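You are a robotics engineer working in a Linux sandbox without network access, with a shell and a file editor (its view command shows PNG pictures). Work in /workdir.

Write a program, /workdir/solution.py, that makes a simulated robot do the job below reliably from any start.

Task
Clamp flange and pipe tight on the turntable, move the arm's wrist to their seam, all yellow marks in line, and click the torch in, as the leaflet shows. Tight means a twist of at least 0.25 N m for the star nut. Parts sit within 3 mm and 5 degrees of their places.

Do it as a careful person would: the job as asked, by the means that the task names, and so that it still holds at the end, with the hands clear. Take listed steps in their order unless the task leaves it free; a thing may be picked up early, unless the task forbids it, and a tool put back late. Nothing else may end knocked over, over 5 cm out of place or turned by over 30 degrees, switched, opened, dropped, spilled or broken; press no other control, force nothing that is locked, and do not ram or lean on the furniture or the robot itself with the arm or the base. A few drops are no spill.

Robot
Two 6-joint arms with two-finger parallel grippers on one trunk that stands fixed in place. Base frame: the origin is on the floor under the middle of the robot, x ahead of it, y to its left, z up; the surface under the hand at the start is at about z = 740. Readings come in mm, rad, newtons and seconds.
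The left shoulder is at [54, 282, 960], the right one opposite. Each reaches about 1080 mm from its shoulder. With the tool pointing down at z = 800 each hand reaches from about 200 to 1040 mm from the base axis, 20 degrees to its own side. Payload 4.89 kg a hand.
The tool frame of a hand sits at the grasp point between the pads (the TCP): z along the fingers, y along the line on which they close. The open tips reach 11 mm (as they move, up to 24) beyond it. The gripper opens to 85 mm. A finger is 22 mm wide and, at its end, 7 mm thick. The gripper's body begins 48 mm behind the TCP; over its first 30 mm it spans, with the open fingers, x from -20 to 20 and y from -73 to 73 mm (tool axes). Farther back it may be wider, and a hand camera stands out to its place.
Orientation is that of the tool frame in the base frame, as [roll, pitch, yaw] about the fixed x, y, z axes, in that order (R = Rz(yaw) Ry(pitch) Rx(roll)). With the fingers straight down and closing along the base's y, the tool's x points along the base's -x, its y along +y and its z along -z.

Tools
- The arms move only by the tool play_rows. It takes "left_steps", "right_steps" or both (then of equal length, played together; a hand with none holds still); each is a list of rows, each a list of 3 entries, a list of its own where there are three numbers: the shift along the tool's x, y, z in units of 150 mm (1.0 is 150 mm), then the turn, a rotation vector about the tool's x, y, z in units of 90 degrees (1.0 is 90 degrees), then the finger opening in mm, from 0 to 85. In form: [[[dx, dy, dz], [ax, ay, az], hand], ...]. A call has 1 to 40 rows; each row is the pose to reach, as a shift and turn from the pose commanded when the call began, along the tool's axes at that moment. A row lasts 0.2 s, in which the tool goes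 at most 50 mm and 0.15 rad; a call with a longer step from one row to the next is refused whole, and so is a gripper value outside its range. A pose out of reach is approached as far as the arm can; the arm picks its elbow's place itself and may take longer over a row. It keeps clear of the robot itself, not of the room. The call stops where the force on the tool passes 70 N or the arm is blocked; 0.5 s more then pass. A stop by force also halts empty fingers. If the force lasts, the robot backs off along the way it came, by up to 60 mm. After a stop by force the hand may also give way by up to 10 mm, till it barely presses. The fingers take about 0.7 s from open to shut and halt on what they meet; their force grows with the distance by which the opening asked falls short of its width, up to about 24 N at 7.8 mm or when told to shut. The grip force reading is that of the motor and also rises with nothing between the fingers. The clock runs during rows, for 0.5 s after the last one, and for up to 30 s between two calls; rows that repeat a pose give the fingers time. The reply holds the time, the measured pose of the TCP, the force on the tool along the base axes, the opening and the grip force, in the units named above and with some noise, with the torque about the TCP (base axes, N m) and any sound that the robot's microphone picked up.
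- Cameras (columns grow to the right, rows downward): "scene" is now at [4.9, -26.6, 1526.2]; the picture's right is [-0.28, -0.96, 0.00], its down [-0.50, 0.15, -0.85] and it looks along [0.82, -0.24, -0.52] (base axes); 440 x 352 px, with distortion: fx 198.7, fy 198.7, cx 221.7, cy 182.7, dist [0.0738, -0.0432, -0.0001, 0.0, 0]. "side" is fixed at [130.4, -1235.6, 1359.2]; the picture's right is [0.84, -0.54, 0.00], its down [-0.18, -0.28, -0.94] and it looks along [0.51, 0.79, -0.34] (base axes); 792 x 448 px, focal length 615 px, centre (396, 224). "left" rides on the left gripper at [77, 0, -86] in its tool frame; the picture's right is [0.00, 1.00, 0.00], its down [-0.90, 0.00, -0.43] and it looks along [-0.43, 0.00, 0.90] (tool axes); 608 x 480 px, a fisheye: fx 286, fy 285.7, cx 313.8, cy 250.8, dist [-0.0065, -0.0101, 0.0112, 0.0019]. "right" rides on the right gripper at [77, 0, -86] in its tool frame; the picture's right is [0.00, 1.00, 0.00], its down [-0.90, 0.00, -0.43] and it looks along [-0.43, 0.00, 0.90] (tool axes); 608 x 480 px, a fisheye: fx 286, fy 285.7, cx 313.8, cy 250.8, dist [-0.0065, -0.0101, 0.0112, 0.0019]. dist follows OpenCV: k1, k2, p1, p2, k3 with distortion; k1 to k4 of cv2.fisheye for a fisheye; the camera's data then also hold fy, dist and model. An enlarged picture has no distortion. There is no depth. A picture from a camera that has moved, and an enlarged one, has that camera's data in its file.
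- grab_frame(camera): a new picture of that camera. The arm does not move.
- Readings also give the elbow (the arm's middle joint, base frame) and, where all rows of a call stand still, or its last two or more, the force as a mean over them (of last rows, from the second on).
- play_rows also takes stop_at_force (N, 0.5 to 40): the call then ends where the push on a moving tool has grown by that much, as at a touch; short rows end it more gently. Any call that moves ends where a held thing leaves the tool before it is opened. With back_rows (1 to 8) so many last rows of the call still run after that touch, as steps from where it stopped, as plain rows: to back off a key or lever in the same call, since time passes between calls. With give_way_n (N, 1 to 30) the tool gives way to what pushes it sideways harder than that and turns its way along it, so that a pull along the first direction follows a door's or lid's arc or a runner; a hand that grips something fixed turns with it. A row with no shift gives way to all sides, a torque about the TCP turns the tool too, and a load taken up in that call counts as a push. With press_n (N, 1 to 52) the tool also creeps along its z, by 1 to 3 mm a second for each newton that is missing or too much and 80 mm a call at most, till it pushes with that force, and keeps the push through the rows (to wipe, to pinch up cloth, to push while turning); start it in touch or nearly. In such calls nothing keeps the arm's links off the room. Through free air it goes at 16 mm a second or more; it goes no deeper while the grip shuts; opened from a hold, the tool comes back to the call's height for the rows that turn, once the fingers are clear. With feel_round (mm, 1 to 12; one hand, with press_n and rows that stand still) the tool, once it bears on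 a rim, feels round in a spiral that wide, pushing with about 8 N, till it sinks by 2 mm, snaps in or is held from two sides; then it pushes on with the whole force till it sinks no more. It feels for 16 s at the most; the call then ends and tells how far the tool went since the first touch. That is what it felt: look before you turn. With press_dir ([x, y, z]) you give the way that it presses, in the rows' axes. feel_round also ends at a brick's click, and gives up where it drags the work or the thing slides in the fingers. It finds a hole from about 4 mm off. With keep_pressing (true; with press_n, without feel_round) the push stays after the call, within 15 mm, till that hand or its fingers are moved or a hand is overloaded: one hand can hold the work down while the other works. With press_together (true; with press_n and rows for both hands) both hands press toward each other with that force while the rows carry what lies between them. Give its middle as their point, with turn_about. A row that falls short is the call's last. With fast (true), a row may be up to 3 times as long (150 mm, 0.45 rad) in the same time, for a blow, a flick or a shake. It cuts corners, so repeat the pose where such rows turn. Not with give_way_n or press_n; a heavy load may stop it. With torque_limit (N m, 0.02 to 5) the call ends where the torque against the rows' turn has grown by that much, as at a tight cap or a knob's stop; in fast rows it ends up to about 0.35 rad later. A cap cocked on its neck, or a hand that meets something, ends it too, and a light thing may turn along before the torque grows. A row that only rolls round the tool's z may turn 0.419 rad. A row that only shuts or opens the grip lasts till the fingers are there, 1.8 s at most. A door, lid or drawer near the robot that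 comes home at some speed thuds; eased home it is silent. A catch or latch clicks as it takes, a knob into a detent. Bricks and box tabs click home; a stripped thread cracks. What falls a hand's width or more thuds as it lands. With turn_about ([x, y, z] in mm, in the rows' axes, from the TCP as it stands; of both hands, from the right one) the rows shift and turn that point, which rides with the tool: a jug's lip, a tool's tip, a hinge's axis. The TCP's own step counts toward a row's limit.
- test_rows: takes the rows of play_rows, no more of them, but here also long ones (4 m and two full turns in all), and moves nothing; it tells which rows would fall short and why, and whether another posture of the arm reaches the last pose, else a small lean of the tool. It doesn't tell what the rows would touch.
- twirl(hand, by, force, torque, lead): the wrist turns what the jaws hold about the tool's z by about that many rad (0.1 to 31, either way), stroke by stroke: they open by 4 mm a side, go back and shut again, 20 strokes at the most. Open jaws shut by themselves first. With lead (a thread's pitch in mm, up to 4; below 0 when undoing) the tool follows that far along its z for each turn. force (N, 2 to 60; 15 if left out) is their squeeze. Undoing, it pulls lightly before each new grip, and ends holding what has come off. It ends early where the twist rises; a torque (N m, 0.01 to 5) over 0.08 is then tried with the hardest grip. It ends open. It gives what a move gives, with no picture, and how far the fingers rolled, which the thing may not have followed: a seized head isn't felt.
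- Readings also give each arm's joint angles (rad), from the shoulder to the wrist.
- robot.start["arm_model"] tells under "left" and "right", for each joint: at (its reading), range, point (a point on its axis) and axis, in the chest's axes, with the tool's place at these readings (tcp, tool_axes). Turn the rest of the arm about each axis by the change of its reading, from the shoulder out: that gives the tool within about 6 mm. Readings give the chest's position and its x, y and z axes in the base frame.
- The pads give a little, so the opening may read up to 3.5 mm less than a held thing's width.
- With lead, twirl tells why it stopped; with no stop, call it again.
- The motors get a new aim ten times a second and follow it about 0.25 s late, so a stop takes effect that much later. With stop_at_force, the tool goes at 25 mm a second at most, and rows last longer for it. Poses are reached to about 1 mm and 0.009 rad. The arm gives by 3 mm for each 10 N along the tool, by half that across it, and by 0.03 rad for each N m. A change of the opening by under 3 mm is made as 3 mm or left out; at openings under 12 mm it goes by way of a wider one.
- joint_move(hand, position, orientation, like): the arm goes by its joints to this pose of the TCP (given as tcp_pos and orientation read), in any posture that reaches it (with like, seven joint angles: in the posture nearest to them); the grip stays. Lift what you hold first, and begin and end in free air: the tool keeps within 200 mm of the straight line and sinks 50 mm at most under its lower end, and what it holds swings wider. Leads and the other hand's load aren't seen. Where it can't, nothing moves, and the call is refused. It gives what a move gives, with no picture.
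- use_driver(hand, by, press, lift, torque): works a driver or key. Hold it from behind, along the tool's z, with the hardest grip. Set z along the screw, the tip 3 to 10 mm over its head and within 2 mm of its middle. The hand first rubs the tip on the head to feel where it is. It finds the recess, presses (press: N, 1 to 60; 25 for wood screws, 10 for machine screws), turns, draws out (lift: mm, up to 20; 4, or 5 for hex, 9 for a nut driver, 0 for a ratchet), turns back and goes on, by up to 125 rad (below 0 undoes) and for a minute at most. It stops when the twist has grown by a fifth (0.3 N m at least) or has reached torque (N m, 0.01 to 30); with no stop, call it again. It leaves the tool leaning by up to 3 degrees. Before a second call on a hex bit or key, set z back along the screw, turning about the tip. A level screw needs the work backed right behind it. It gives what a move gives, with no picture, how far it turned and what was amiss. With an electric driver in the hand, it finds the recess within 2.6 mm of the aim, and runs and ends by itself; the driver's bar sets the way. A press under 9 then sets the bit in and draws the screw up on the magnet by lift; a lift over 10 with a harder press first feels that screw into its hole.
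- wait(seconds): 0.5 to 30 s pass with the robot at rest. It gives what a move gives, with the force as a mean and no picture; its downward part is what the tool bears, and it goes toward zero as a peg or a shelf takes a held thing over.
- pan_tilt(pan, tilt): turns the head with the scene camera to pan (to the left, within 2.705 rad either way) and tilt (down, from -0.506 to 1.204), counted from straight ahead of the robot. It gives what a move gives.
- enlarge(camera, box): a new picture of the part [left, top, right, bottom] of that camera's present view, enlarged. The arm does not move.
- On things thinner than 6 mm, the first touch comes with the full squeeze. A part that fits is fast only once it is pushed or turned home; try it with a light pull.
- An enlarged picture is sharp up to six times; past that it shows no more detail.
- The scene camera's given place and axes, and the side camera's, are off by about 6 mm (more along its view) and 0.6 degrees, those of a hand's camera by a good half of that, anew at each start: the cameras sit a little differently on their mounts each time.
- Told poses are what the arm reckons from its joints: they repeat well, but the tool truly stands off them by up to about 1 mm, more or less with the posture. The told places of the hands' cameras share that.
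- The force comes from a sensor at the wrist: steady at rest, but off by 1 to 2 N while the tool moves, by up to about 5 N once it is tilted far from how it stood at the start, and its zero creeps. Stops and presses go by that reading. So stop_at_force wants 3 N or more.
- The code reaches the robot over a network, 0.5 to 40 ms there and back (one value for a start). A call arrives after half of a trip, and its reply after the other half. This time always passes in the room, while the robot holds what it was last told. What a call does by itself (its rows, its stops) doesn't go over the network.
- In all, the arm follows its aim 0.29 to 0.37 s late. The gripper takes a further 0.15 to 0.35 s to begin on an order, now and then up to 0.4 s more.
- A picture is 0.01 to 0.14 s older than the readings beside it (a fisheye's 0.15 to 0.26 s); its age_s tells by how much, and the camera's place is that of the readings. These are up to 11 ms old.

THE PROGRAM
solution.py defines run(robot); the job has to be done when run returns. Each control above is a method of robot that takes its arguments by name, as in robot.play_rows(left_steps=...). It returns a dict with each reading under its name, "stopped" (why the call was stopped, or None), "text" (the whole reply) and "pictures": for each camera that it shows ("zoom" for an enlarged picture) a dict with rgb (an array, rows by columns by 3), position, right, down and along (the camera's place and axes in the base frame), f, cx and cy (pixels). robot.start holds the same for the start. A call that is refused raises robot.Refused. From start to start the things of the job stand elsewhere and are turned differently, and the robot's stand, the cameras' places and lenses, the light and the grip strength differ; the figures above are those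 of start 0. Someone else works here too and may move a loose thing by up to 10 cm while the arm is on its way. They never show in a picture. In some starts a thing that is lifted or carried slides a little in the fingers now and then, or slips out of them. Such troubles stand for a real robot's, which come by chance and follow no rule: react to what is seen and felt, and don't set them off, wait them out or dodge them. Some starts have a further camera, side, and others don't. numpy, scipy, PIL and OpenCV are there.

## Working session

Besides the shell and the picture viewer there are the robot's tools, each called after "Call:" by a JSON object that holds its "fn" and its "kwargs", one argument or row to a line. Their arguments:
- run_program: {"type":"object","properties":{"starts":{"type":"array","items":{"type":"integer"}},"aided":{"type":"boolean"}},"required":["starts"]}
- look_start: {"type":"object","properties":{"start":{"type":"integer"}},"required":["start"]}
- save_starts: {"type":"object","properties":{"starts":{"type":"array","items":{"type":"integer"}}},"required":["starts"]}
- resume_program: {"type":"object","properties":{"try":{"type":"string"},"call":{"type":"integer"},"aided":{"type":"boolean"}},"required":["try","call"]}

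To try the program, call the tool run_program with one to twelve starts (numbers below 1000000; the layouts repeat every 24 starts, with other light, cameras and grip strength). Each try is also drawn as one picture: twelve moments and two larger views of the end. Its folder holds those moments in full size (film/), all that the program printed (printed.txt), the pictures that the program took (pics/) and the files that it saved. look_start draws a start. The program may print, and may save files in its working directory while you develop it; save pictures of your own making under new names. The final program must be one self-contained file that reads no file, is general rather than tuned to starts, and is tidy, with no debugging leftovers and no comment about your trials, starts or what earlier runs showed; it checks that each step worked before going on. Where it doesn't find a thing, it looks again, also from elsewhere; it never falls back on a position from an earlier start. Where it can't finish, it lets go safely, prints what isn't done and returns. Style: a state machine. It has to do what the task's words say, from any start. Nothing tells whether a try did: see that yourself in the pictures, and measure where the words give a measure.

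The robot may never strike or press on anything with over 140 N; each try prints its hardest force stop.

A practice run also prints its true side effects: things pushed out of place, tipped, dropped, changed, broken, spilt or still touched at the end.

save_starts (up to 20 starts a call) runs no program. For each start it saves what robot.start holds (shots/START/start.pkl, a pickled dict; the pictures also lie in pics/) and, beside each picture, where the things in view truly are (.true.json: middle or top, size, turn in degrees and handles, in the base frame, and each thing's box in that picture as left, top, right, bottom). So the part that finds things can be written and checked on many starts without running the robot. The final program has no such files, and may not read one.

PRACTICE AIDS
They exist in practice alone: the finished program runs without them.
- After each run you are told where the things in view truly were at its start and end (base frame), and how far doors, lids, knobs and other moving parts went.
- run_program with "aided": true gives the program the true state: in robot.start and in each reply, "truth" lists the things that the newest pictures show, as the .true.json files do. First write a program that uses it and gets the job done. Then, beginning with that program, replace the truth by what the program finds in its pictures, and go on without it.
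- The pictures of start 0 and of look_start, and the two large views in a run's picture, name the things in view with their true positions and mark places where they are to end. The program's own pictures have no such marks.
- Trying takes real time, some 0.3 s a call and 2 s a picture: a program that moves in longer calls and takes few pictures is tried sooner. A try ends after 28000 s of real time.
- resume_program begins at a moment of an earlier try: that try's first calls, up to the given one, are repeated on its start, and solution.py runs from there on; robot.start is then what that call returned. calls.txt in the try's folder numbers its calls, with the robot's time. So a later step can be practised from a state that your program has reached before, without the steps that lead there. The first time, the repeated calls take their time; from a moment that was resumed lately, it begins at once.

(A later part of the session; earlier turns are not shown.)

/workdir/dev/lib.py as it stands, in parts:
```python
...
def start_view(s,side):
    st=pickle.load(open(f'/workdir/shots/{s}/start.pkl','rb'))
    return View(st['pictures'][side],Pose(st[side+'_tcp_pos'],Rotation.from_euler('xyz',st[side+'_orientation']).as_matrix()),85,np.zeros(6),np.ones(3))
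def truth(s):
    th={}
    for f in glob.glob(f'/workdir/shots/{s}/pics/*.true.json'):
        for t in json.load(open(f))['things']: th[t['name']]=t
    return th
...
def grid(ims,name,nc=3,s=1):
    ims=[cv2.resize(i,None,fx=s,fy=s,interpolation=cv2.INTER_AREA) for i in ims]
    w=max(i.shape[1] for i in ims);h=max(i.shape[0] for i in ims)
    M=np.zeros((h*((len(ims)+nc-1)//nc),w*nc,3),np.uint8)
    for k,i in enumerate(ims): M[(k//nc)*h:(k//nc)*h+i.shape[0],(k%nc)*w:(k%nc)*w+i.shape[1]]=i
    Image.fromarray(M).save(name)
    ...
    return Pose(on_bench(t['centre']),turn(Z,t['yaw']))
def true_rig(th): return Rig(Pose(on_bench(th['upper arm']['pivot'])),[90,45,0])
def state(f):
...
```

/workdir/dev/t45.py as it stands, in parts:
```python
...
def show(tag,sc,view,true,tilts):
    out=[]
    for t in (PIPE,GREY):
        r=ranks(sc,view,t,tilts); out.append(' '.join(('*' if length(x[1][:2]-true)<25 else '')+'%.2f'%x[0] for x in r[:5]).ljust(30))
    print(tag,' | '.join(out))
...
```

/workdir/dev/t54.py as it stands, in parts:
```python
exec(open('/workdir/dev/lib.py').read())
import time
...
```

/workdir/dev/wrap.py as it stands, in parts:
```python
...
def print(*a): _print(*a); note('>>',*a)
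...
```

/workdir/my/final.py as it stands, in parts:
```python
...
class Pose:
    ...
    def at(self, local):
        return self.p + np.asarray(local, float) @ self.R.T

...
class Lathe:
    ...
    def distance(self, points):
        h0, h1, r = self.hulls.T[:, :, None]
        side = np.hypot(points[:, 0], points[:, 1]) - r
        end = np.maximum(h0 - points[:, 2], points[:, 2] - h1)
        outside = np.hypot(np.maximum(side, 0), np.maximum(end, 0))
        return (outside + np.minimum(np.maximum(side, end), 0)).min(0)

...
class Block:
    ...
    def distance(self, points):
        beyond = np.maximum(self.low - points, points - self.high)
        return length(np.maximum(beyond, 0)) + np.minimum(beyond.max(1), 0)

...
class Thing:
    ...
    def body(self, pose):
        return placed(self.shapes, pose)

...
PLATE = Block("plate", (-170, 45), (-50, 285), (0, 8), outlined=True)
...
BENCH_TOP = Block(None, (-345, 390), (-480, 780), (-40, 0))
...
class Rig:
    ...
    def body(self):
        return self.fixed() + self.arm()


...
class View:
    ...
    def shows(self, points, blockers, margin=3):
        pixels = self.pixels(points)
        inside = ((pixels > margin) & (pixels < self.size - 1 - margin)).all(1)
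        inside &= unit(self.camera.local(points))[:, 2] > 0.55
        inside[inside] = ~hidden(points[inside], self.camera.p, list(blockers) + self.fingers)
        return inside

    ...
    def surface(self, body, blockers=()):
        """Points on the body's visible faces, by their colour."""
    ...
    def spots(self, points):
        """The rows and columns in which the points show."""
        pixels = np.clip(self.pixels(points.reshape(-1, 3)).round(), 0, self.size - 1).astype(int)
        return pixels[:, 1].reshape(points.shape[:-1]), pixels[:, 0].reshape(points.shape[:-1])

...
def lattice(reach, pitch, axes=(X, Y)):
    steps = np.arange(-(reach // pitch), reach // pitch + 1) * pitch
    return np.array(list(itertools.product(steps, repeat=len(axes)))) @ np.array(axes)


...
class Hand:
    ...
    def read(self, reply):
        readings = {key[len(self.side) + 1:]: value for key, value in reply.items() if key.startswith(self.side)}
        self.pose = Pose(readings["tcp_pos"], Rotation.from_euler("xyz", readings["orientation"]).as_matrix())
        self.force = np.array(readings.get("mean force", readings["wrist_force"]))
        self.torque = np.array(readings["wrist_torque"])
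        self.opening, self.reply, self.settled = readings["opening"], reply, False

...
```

View /workdir/my/show.png

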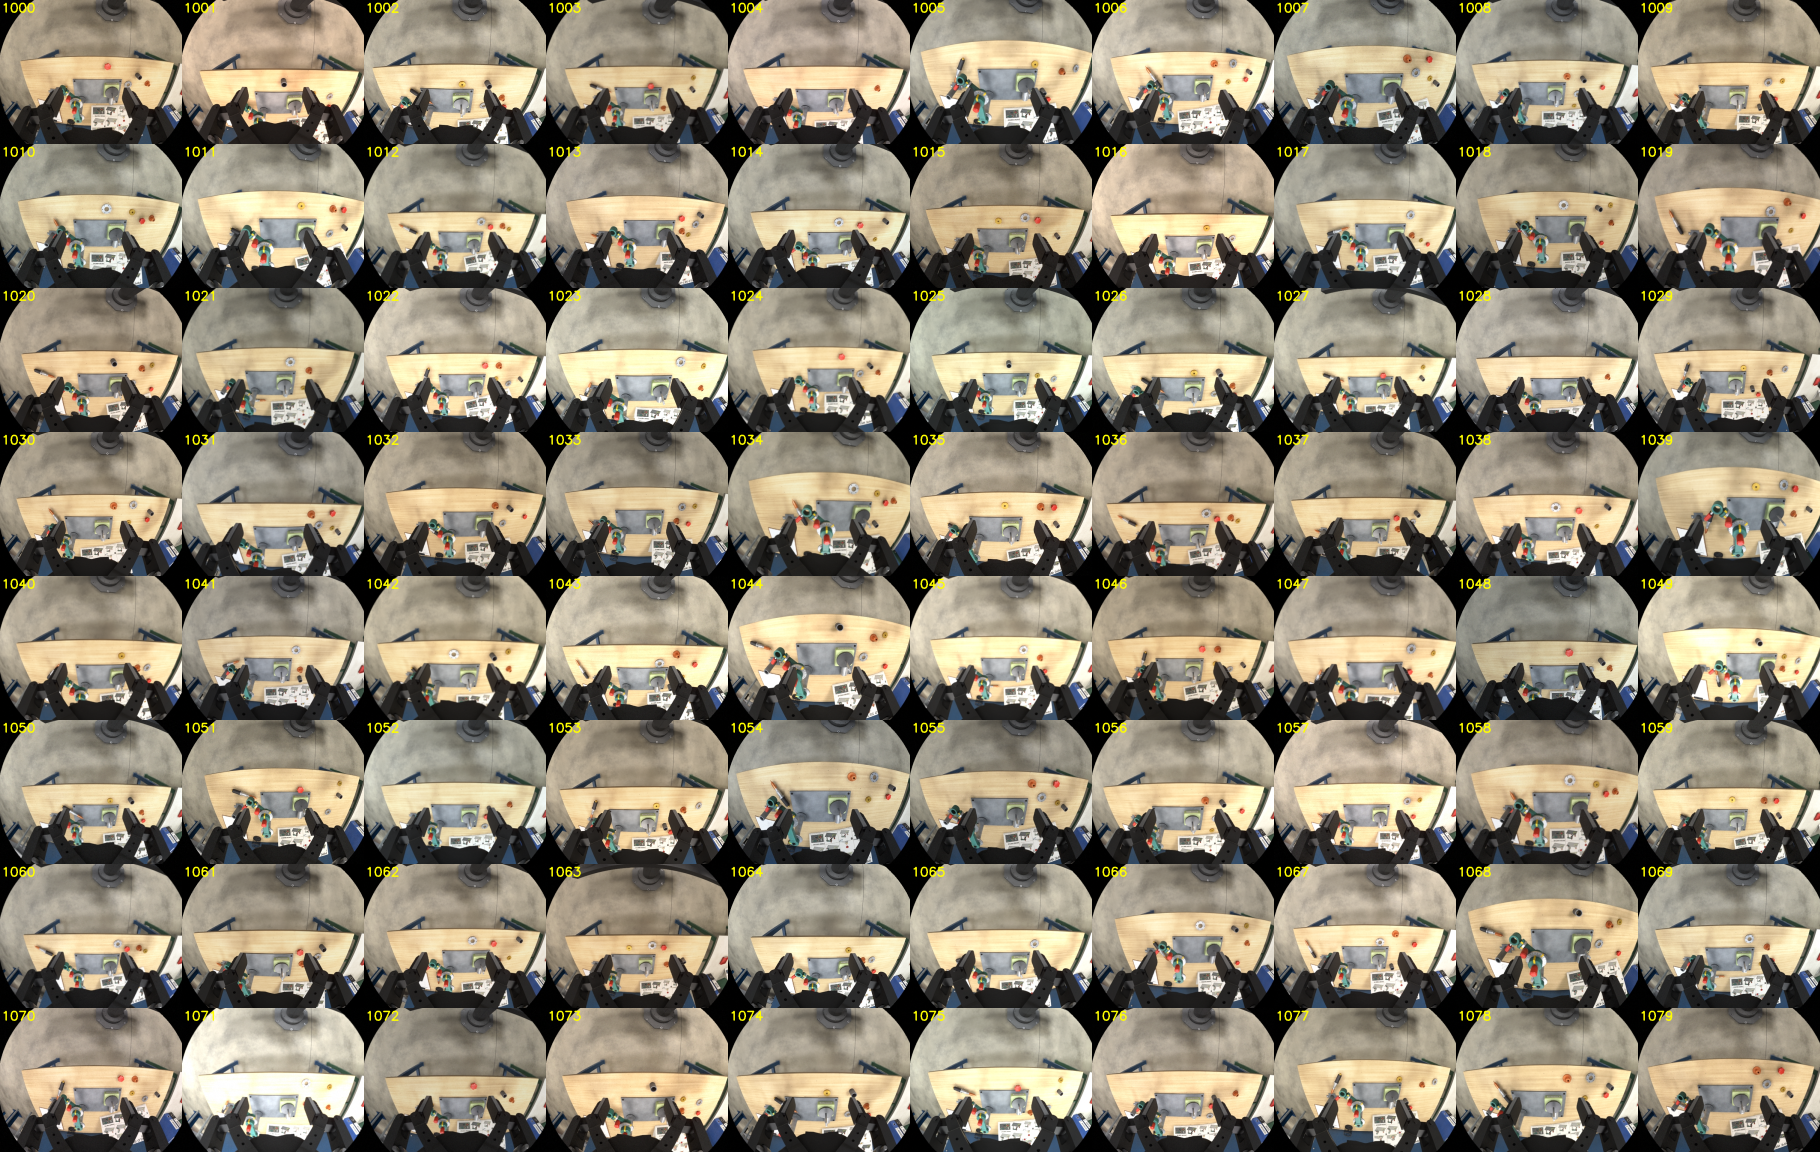

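```bash
cd /workdir && python - <<'E'
exec(open('/workdir/dev/lib.py').read())
ims=[]
for s in range(1000,1080):
    v=start_view(s,'left'); im=np.ascontiguousarray(v.rgb.astype(np.uint8)); cv2.putText(im,str(s),(5,40),0,1.4,(255,255,0),3); ims.append(im)
grid(ims,'my/show.png',10,0.3)
for s in list(range(1000,1080)):
    th=truth(s)
    if 'upper arm' not in th: print(s,'no rig'); continue
    rig=true_rig(th); v=start_view(s,'right')
    g=lattice(700,8); P=rig.base.at(g)
    wood=(BENCH_TOP.distance(g-Z*5)<-4)&(PLATE.distance(g+Z)>10)&(g[:,0]<60)
    pts=P[wood]; pts=pts[v.shows(pts,rig.body())]
    w=v.smooth[v.spots(pts)]
    pl=v.surface([(PLATE,rig.base)],rig.body())['plate']; p=v.smooth[v.spots(pl)]
    mw=np.median(w,0); mp=np.median(p,0)
    lw=np.log(mw+8); lp=np.log(mp+8)
    print(s,mw.round(),'clip %.2f'%(w.max(1)>252).mean(),mp.round(),'wood uv',(lw[[0,2]]-lw[1]).round(2),'plate uv',(lp[[0,2]]-lp[1]).round(2),'d',((lw[[0,2]]-lw[1])-(lp[[0,2]]-lp[1])).round(2),'L %.2f'%(lw-lp).mean())
E
```

```text
1000 [236. 202. 149.] clip 0.00 [135. 133. 131.] wood uv [ 0.15 -0.29] plate uv [ 0.01 -0.02] d [ 0.14 -0.27] L 0.35
1001 [254. 235. 175.] clip 0.79 [157. 148. 146.] wood uv [ 0.08 -0.28] plate uv [ 0.05 -0.01] d [ 0.03 -0.27] L 0.36
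1002 [251. 227. 176.] clip 0.44 [145. 148. 153.] wood uv [ 0.1  -0.24] plate uv [-0.02  0.03] d [ 0.12 -0.27] L 0.36
1003 [227. 202. 156.] clip 0.00 [129. 131. 133.] wood uv [ 0.11 -0.25] plate uv [-0.01  0.02] d [ 0.13 -0.27] L 0.37
1004 [254. 226. 178.] clip 0.73 [149. 148. 152.] wood uv [ 0.11 -0.23] plate uv [0.01 0.03] d [ 0.11 -0.26] L 0.36
1005 [246. 219. 173.] clip 0.38 [139. 145. 151.] wood uv [ 0.11 -0.23] plate uv [-0.04  0.04] d [ 0.15 -0.27] L 0.36
1006 [254. 234. 183.] clip 0.70 [151. 155. 161.] wood uv [ 0.08 -0.24] plate uv [-0.03  0.04] d [ 0.11 -0.27] L 0.34
1007 [222. 203. 161.] clip 0.00 [124. 132. 143.] wood uv [ 0.09 -0.22] plate uv [-0.06  0.07] d [ 0.15 -0.29] L 0.36
1008 [229. 208. 165.] clip 0.00 [124. 132. 141.] wood uv [ 0.09 -0.22] plate uv [-0.06  0.06] d [ 0.15 -0.28] L 0.39
1009 [244. 213. 160.] clip 0.23 [132. 130. 131.] wood uv [ 0.13 -0.27] plate uv [0.01 0.  ] d [ 0.12 -0.28] L 0.41
1010 [229. 209. 163.] clip 0.01 [134. 143. 148.] wood uv [ 0.09 -0.24] plate uv [-0.06  0.04] d [ 0.15 -0.28] L 0.32
1011 [253. 228. 177.] clip 0.56 [143. 151. 158.] wood uv [ 0.1  -0.24] plate uv [-0.05  0.05] d [ 0.15 -0.29] L 0.35
1012 no rig
1013 [239. 207. 161.] clip 0.28 [127. 130. 137.] wood uv [ 0.14 -0.24] plate uv [-0.03  0.05] d [ 0.17 -0.29] L 0.40
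1014 [236. 218. 174.] clip 0.00 [140. 146. 154.] wood uv [ 0.08 -0.22] plate uv [-0.04  0.05] d [ 0.12 -0.27] L 0.33
1015 [212. 184. 138.] clip 0.00 [124. 123. 121.] wood uv [ 0.14 -0.27] plate uv [ 0.01 -0.02] d [ 0.13 -0.25] L 0.34
1016 [254. 249. 190.] clip 0.83 [162. 151. 151.] wood uv [ 0.02 -0.26] plate uv [0.07 0.01] d [-0.05 -0.27] L 0.38
1017 [235. 214. 169.] clip 0.11 [138. 146. 154.] wood uv [ 0.09 -0.22] plate uv [-0.05  0.05] d [ 0.14 -0.28] L 0.32
1018 [206. 181. 139.] clip 0.00 [117. 121. 125.] wood uv [ 0.13 -0.25] plate uv [-0.03  0.03] d [ 0.16 -0.28] L 0.34
1019 [226. 193. 150.] clip 0.00 [128. 130. 135.] wood uv [ 0.15 -0.25] plate uv [-0.01  0.04] d [ 0.16 -0.28] L 0.34
1020 [239. 204. 153.] clip 0.14 [137. 136. 138.] wood uv [ 0.16 -0.27] plate uv [0.   0.01] d [ 0.15 -0.28] L 0.34
1021 [222. 198. 153.] clip 0.00 [124. 131. 135.] wood uv [ 0.11 -0.25] plate uv [-0.05  0.03] d [ 0.16 -0.27] L 0.36
1022 [254. 239. 185.] clip 0.73 [150. 154. 158.] wood uv [ 0.06 -0.25] plate uv [-0.03  0.03] d [ 0.08 -0.28] L 0.36
1023 [254. 252. 198.] clip 0.82 [156. 163. 170.] wood uv [ 0.01 -0.23] plate uv [-0.04  0.04] d [ 0.05 -0.27] L 0.34
1024 [242. 216. 165.] clip 0.23 [139. 144. 147.] wood uv [ 0.11 -0.26] plate uv [-0.03  0.02] d [ 0.14 -0.28] L 0.34
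1025 [250. 236. 185.] clip 0.42 [144. 152. 158.] wood uv [ 0.05 -0.24] plate uv [-0.05  0.04] d [ 0.1  -0.27] L 0.37
1026 [253. 234. 182.] clip 0.58 [152. 159. 163.] wood uv [ 0.08 -0.24] plate uv [-0.04  0.02] d [ 0.12 -0.27] L 0.32
1027 [254. 236. 184.] clip 0.62 [154. 154. 152.] wood uv [ 0.07 -0.24] plate uv [-0.   -0.01] d [ 0.07 -0.23] L 0.36
1028 [252. 227. 182.] clip 0.50 [135. 141. 149.] wood uv [ 0.1  -0.22] plate uv [-0.04  0.06] d [ 0.14 -0.27] L 0.41
1029 [241. 212. 164.] clip 0.07 [131. 135. 140.] wood uv [ 0.12 -0.25] plate uv [-0.03  0.04] d [ 0.15 -0.28] L 0.39
1030 [234. 204. 154.] clip 0.00 [132. 134. 135.] wood uv [ 0.14 -0.26] plate uv [-0.01  0.01] d [ 0.14 -0.28] L 0.36
1031 [232. 210. 167.] clip 0.00 [131. 137. 146.] wood uv [ 0.09 -0.22] plate uv [-0.05  0.06] d [ 0.14 -0.28] L 0.36
1032 [233. 200. 150.] clip 0.01 [127. 128. 129.] wood uv [ 0.14 -0.28] plate uv [-0.01  0.01] d [ 0.15 -0.29] L 0.38
1033 [224. 197. 151.] clip 0.00 [122. 126. 130.] wood uv [ 0.12 -0.25] plate uv [-0.03  0.03] d [ 0.15 -0.28] L 0.38
1034 [224. 198. 150.] clip 0.00 [147. 150. 140.] wood uv [ 0.12 -0.27] plate uv [-0.02 -0.07] d [ 0.14 -0.2 ] L 0.24
1035 [250. 222. 171.] clip 0.42 [152. 152. 151.] wood uv [ 0.12 -0.25] plate uv [ 0. -0.] d [ 0.11 -0.25] L 0.32
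1036 [236. 205. 156.] clip 0.00 [131. 131. 131.] wood uv [ 0.13 -0.26] plate uv [0.   0.01] d [ 0.13 -0.27] L 0.39
1037 [236. 209. 159.] clip 0.00 [151. 148. 141.] wood uv [ 0.12 -0.26] plate uv [ 0.02 -0.04] d [ 0.09 -0.22] L 0.29
1038 [249. 219. 169.] clip 0.40 [141. 144. 148.] wood uv [ 0.13 -0.25] plate uv [-0.02  0.03] d [ 0.14 -0.28] L 0.36
1039 [220. 196. 153.] clip 0.02 [129. 137. 144.] wood uv [ 0.11 -0.23] plate uv [-0.06  0.05] d [ 0.17 -0.28] L 0.30
1040 [246. 217. 167.] clip 0.27 [142. 143. 144.] wood uv [ 0.12 -0.25] plate uv [-0.    0.01] d [ 0.12 -0.26] L 0.36
1041 [224. 199. 158.] clip 0.00 [121. 126. 134.] wood uv [ 0.11 -0.22] plate uv [-0.04  0.06] d [ 0.15 -0.28] L 0.39
1042 [247. 221. 168.] clip 0.31 [145. 147. 147.] wood uv [ 0.11 -0.26] plate uv [-0.01 -0.  ] d [ 0.12 -0.26] L 0.34
1043 [254. 243. 186.] clip 0.72 [156. 160. 163.] wood uv [ 0.04 -0.26] plate uv [-0.02  0.02] d [ 0.07 -0.27] L 0.33
1044 [254. 226. 172.] clip 0.63 [141. 145. 148.] wood uv [ 0.11 -0.26] plate uv [-0.02  0.02] d [ 0.14 -0.28] L 0.38
1045 [255. 245. 188.] clip 0.83 [151. 154. 158.] wood uv [ 0.04 -0.26] plate uv [-0.02  0.02] d [ 0.06 -0.28] L 0.37
1046 [238. 203. 149.] clip 0.07 [125. 124. 121.] wood uv [ 0.15 -0.3 ] plate uv [ 0.01 -0.02] d [ 0.14 -0.28] L 0.43
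1047 [253. 225. 175.] clip 0.56 [141. 139. 143.] wood uv [ 0.12 -0.24] plate uv [0.01 0.03] d [ 0.1  -0.27] L 0.40
1048 [199. 184. 148.] clip 0.00 [118. 127. 135.] wood uv [ 0.07 -0.21] plate uv [-0.06  0.06] d [ 0.14 -0.27] L 0.31
1049 [254. 245. 186.] clip 0.78 [163. 166. 169.] wood uv [ 0.04 -0.26] plate uv [-0.02  0.01] d [ 0.06 -0.28] L 0.30
1050 [239. 217. 171.] clip 0.04 [128. 132. 136.] wood uv [ 0.09 -0.23] plate uv [-0.03  0.03] d [ 0.12 -0.26] L 0.43
1051 [235. 205. 155.] clip 0.11 [136. 141. 143.] wood uv [ 0.13 -0.27] plate uv [-0.03  0.01] d [ 0.16 -0.28] L 0.32
1052 [237. 222. 177.] clip 0.00 [133. 142. 149.] wood uv [ 0.07 -0.22] plate uv [-0.06  0.04] d [ 0.12 -0.26] L 0.38
1053 [243. 214. 163.] clip 0.09 [145. 143. 143.] wood uv [ 0.12 -0.26] plate uv [ 0.01 -0.  ] d [ 0.11 -0.26] L 0.34
1054 [216. 196. 157.] clip 0.00 [116. 125. 135.] wood uv [ 0.09 -0.21] plate uv [-0.07  0.08] d [ 0.16 -0.29] L 0.39
1055 [215. 190. 148.] clip 0.00 [115. 121. 126.] wood uv [ 0.12 -0.24] plate uv [-0.04  0.04] d [ 0.16 -0.28] L 0.39
1056 [248. 220. 169.] clip 0.38 [136. 139. 142.] wood uv [ 0.12 -0.25] plate uv [-0.02  0.03] d [ 0.14 -0.28] L 0.40
1057 [254. 243. 188.] clip 0.80 [160. 156. 158.] wood uv [ 0.04 -0.24] plate uv [0.02 0.01] d [ 0.02 -0.25] L 0.35
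1058 [222. 195. 150.] clip 0.00 [123. 126. 130.] wood uv [ 0.13 -0.25] plate uv [-0.02  0.03] d [ 0.15 -0.28] L 0.37
1059 [249. 223. 171.] clip 0.36 [138. 142. 145.] wood uv [ 0.1  -0.26] plate uv [-0.03  0.02] d [ 0.13 -0.28] L 0.39
1060 [242. 216. 170.] clip 0.32 [142. 146. 153.] wood uv [ 0.11 -0.23] plate uv [-0.03  0.05] d [ 0.14 -0.27] L 0.33
1061 [231. 205. 158.] clip 0.00 [127. 129. 133.] wood uv [ 0.11 -0.25] plate uv [-0.02  0.02] d [ 0.13 -0.27] L 0.39
1062 [238. 210. 162.] clip 0.00 [142. 144. 146.] wood uv [ 0.12 -0.25] plate uv [-0.01  0.01] d [ 0.13 -0.27] L 0.32
1063 no rig
1064 [252. 232. 185.] clip 0.47 [141. 148. 156.] wood uv [ 0.08 -0.22] plate uv [-0.04  0.05] d [ 0.12 -0.27] L 0.38
1065 [254. 233. 181.] clip 0.66 [149. 155. 160.] wood uv [ 0.08 -0.24] plate uv [-0.04  0.03] d [ 0.12 -0.28] L 0.34
1066 [235. 207. 159.] clip 0.06 [136. 139. 144.] wood uv [ 0.13 -0.25] plate uv [-0.02  0.04] d [ 0.15 -0.29] L 0.33
1067 [254. 228. 179.] clip 0.62 [150. 151. 155.] wood uv [ 0.1  -0.24] plate uv [-0.01  0.02] d [ 0.11 -0.26] L 0.35
1068 [228. 197. 150.] clip 0.08 [123. 127. 131.] wood uv [ 0.14 -0.26] plate uv [-0.03  0.03] d [ 0.17 -0.29] L 0.38
1069 [235. 214. 170.] clip 0.15 [134. 141. 147.] wood uv [ 0.09 -0.22] plate uv [-0.05  0.04] d [ 0.14 -0.26] L 0.36
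1070 [242. 207. 162.] clip 0.14 [138. 137. 143.] wood uv [ 0.15 -0.24] plate uv [0.   0.04] d [ 0.15 -0.28] L 0.35
1071 [254. 254. 240.] clip 0.85 [188. 196. 203.] wood uv [ 0.   -0.06] plate uv [-0.04  0.03] d [ 0.04 -0.09] L 0.23
1072 [217. 196. 155.] clip 0.00 [122. 126. 130.] wood uv [ 0.1  -0.23] plate uv [-0.03  0.03] d [ 0.12 -0.26] L 0.38
1073 [252. 219. 165.] clip 0.51 [144. 143. 144.] wood uv [ 0.14 -0.27] plate uv [0.01 0.01] d [ 0.13 -0.28] L 0.36
1074 [243. 214. 165.] clip 0.22 [133. 137. 143.] wood uv [ 0.12 -0.25] plate uv [-0.03  0.04] d [ 0.15 -0.29] L 0.38
1075 [255. 251. 198.] clip 0.78 [150. 157. 162.] wood uv [ 0.01 -0.23] plate uv [-0.04  0.03] d [ 0.05 -0.26] L 0.38
1076 [253. 224. 174.] clip 0.58 [139. 142. 147.] wood uv [ 0.12 -0.24] plate uv [-0.02  0.03] d [ 0.14 -0.28] L 0.39
1077 [243. 215. 163.] clip 0.25 [141. 144. 146.] wood uv [ 0.12 -0.27] plate uv [-0.02  0.01] d [ 0.14 -0.28] L 0.34
1078 [242. 213. 163.] clip 0.17 [132. 136. 139.] wood uv [ 0.12 -0.26] plate uv [-0.03  0.02] d [ 0.15 -0.28] L 0.38
1079 [228. 195. 149.] clip 0.00 [122. 124. 127.] wood uv [ 0.15 -0.26] plate uv [-0.02  0.03] d [ 0.17 -0.29] L 0.39
```

View /workdir/my/show.png

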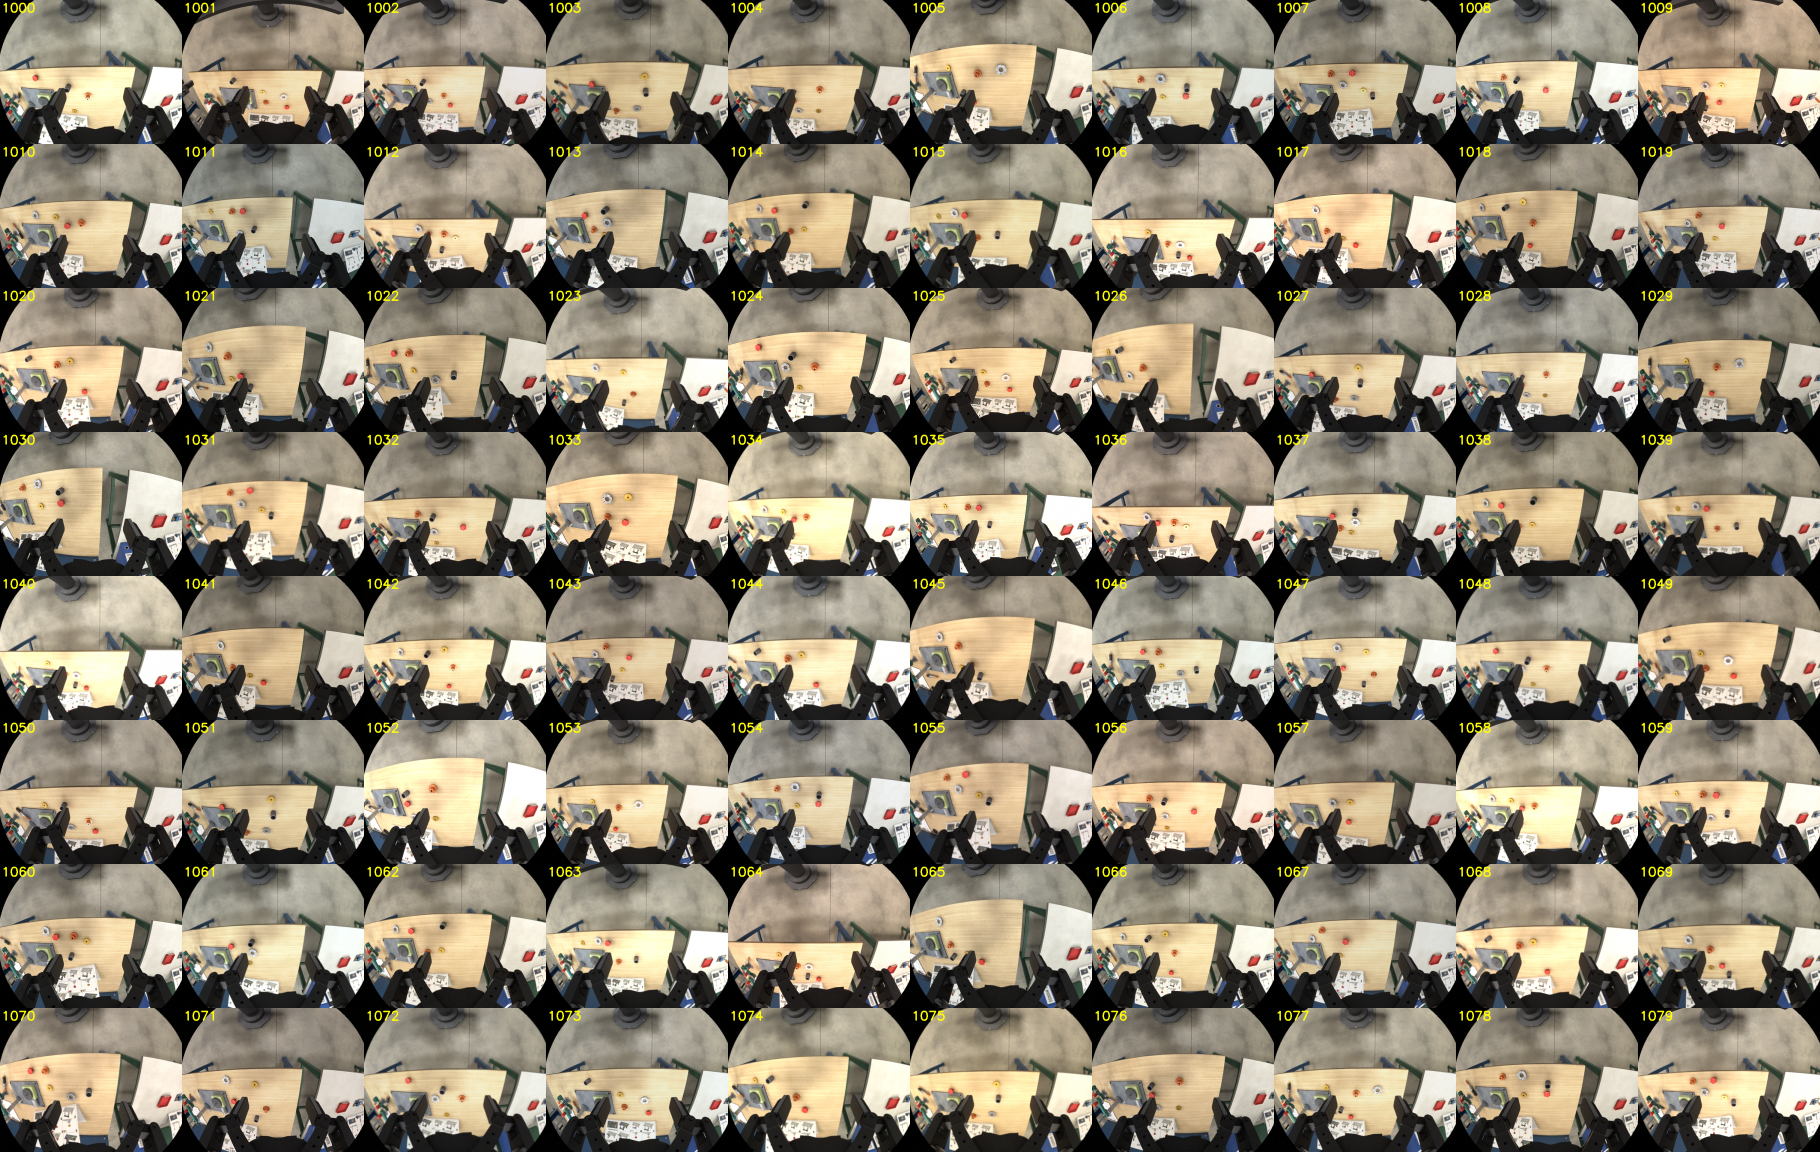

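```bash
cd /workdir && cat dev/ed.py && cat dev/wrap.py && cat dev/build.py && cat dev/final.py
```

```text
def sub(f,a,b):
    f='/workdir/src/'+[x for x in __import__('os').listdir('/workdir/src') if x.startswith(f+'_')][0]
    s=open(f).read(); assert s.count(a)==1,(f,s.count(a),a); open(f,'w').write(s.replace(a,b))
def swap(f,start,end,new):
    f='/workdir/src/'+[x for x in __import__('os').listdir('/workdir/src') if x.startswith(f+'_')][0]
    s=open(f).read(); assert s.count(start)==1,(f,s.count(start),start); a=s.index(start); b=s.index(end,a) if end else len(s); open(f,'w').write(s[:a]+new+s[b:])
# ---- development wrapper: logging, saving of pictures and of the job's state
import pickle, time, io, base64, traceback
np.set_printoptions(precision=1,suppress=True,linewidth=200)
COUNT=[0]; CALLS=[0]; RESUME=None; STOP=None
_LOG=open('log.txt','w',buffering=1); _print=print
def _shared():
    d={k:v for k,v in globals().items() if isinstance(v,(Thing,Joint,Lathe,Block))}
    for k,v in list(d.items()):
        if isinstance(v,Thing): d.update({f'{k}.{i}':s for i,s in enumerate(v.shapes)})
    return d
class _P(pickle.Pickler):
    def persistent_id(s,o):
        if isinstance(o,_Robot): return 'robot'
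        if isinstance(o,type) and o.__name__ in ('Job','Hand','Scene','Planner','Pose','Rig','Load','Grasp'): return 'class.'+o.__name__
        if isinstance(o,np.ndarray) and o.ndim==3 and o.shape[0]>100: return 'rgb'
        return s.ids.get(id(o))
def _dump(job):
    b=io.BytesIO(); p=_P(b); p.ids={id(v):k for k,v in _shared().items()}; p.dump(job); return b.getvalue()
def _load(data,robot):
    u=type('U',(pickle.Unpickler,),{'persistent_load':lambda s,k: robot if k=='robot' else np.zeros((480,608,3),np.uint8) if k=='rgb' else globals()[k[6:]] if k.startswith('class.') else _shared()[k]})(io.BytesIO(data))
    return u.load()
def note(*a):
    if a[0]=='==':
        job=a[3].__self__; a=(*a[:3],f'call {CALLS[0]}')
        if job.scene: open(f's{CALLS[0]:03d}_{a[1]}.pkl','wb').write(_dump(job))
        if STOP and STOP(job,a[1]): raise SystemExit
    _print(*a,file=_LOG)
def print(*a): _print(*a); note('>>',*a)
class _Robot:
    def __init__(s,r): s._r=r; s.start=r.start; s.Refused=r.Refused
    def __getattr__(s,k):
        def f(**kw):
            r=getattr(s._r,k)(**kw); CALLS[0]+=1; return r
        return f
def _log(h,tag):
    r=h.reply; extra=[l for l in r['text'].split('\n') if not l.startswith(('left','right_','right joints','right mean','chest','head','time_s','stops so far'))]
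    note(f"{CALLS[0]:3d} {r['time_s']:6.1f} {h.side[0]}",h.pose.p-Z*740,'z',np.round(h.pose.z,2).tolist(),'q6 %.0f'%h.roll(h.pose),'F',h.force,'T',np.round(h.torque,2).tolist(),'op',h.opening,' '.join(extra)[:300])
_read=Hand.read
def _r(self,reply):
    _read(self,reply); _log(self,'')
Hand.read=_r
def _saver(f):
    def g(self,*a,**k):
        v=f(self,*a,**k); COUNT[0]=CALLS[0]
        p=dict(v.lens,tool=(v.tool.p,v.tool.R),opening=self.opening,mount=self.mount,white=self.white,side=self.side)
        ok,buf=cv2.imencode('.png',p.pop('rgb')[...,::-1]); p['png']=buf.tobytes()
        pickle.dump(p,open(f'v{COUNT[0]:03d}.pkl','wb')); note(f'       view {COUNT[0]} {f.__name__} {self.side}')
        return v
    return g
Hand.look=_saver(Hand.look); Hand.look_at=_saver(Hand.look_at)
def run(robot):
    robot=_Robot(robot)
    try:
        if RESUME:
            CALLS[0]=RESUME[0]; job=_load(base64.b64decode(RESUME[2]),robot); job.survey=getattr(job,RESUME[1])
        else: job=Job(robot)
        job.run()
        _print('end: attempts',{k and k.name:v for k,v in job.attempts.items() if v>1})
    except SystemExit: _print('stopped')
    except Exception: note(traceback.format_exc()); raise
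# python dev/build.py [state-file] [extra.py]
import sys,glob,base64,os
s=''.join(open(f).read() for f in sorted(glob.glob('/workdir/src/[a-z]_*.py')))+open('/workdir/dev/wrap.py').read()
for a in sys.argv[1:]:
    if a.endswith('.pkl'):
        n=os.path.basename(a)[1:-4].split('_',1); s+=f'\nRESUME=({int(n[0])},{n[1]!r},{base64.b64encode(open(a,"rb").read())!r})\n'
    else: s+='\n'+open(a).read()
open('/workdir/solution.py','w').write(s); compile(s,'s','exec')
# writes the final program: the sources without the development notes
import ast,glob,sys
s=''.join(open(f).read() for f in sorted(glob.glob('/workdir/src/[a-z]_*.py'))); L=s.split('\n'); drop=set()
for n in ast.walk(ast.parse(s)):
    if isinstance(n,ast.Expr) and isinstance(n.value,ast.Call) and getattr(n.value.func,'id',None)=='note': drop|=set(range(n.lineno-1,n.end_lineno))
s='\n'.join(l for i,l in enumerate(L) if i not in drop); compile(s,'s','exec'); assert 'note(' not in s
open(sys.argv[1],'w').write(s)
for i,l in enumerate(s.split('\n')):
    if len(l)>120: print('long',i+1,len(l),l.strip()[:70])
t=ast.parse(s); import re,collections
words=collections.Counter(re.findall(r'\w+',s))
for n in ast.walk(t):
    name=n.name if isinstance(n,(ast.FunctionDef,ast.ClassDef)) else n.id if isinstance(n,ast.Name) else n.attr if isinstance(n,ast.Attribute) and isinstance(n.ctx,ast.Store) else None
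    if name and words[name]==1 and not (isinstance(n,ast.Name) and isinstance(n.ctx,ast.Load)): print('used once',name,n.lineno)
for f in ast.walk(t):
    if isinstance(f,ast.FunctionDef):
        st={n.id for n in ast.walk(f) if isinstance(n,ast.Name) and isinstance(n.ctx,ast.Store)}|{a.arg for a in f.args.args}|{h.name for h in ast.walk(f) if isinstance(h,ast.ExceptHandler) and h.name}; ld={n.id for n in ast.walk(f) if isinstance(n,ast.Name) and isinstance(n.ctx,ast.Load)}
        if u:=st-ld-{'_','self'}: print('unused in',f.name,u)
print(len(s.split('\n')),'lines')
```

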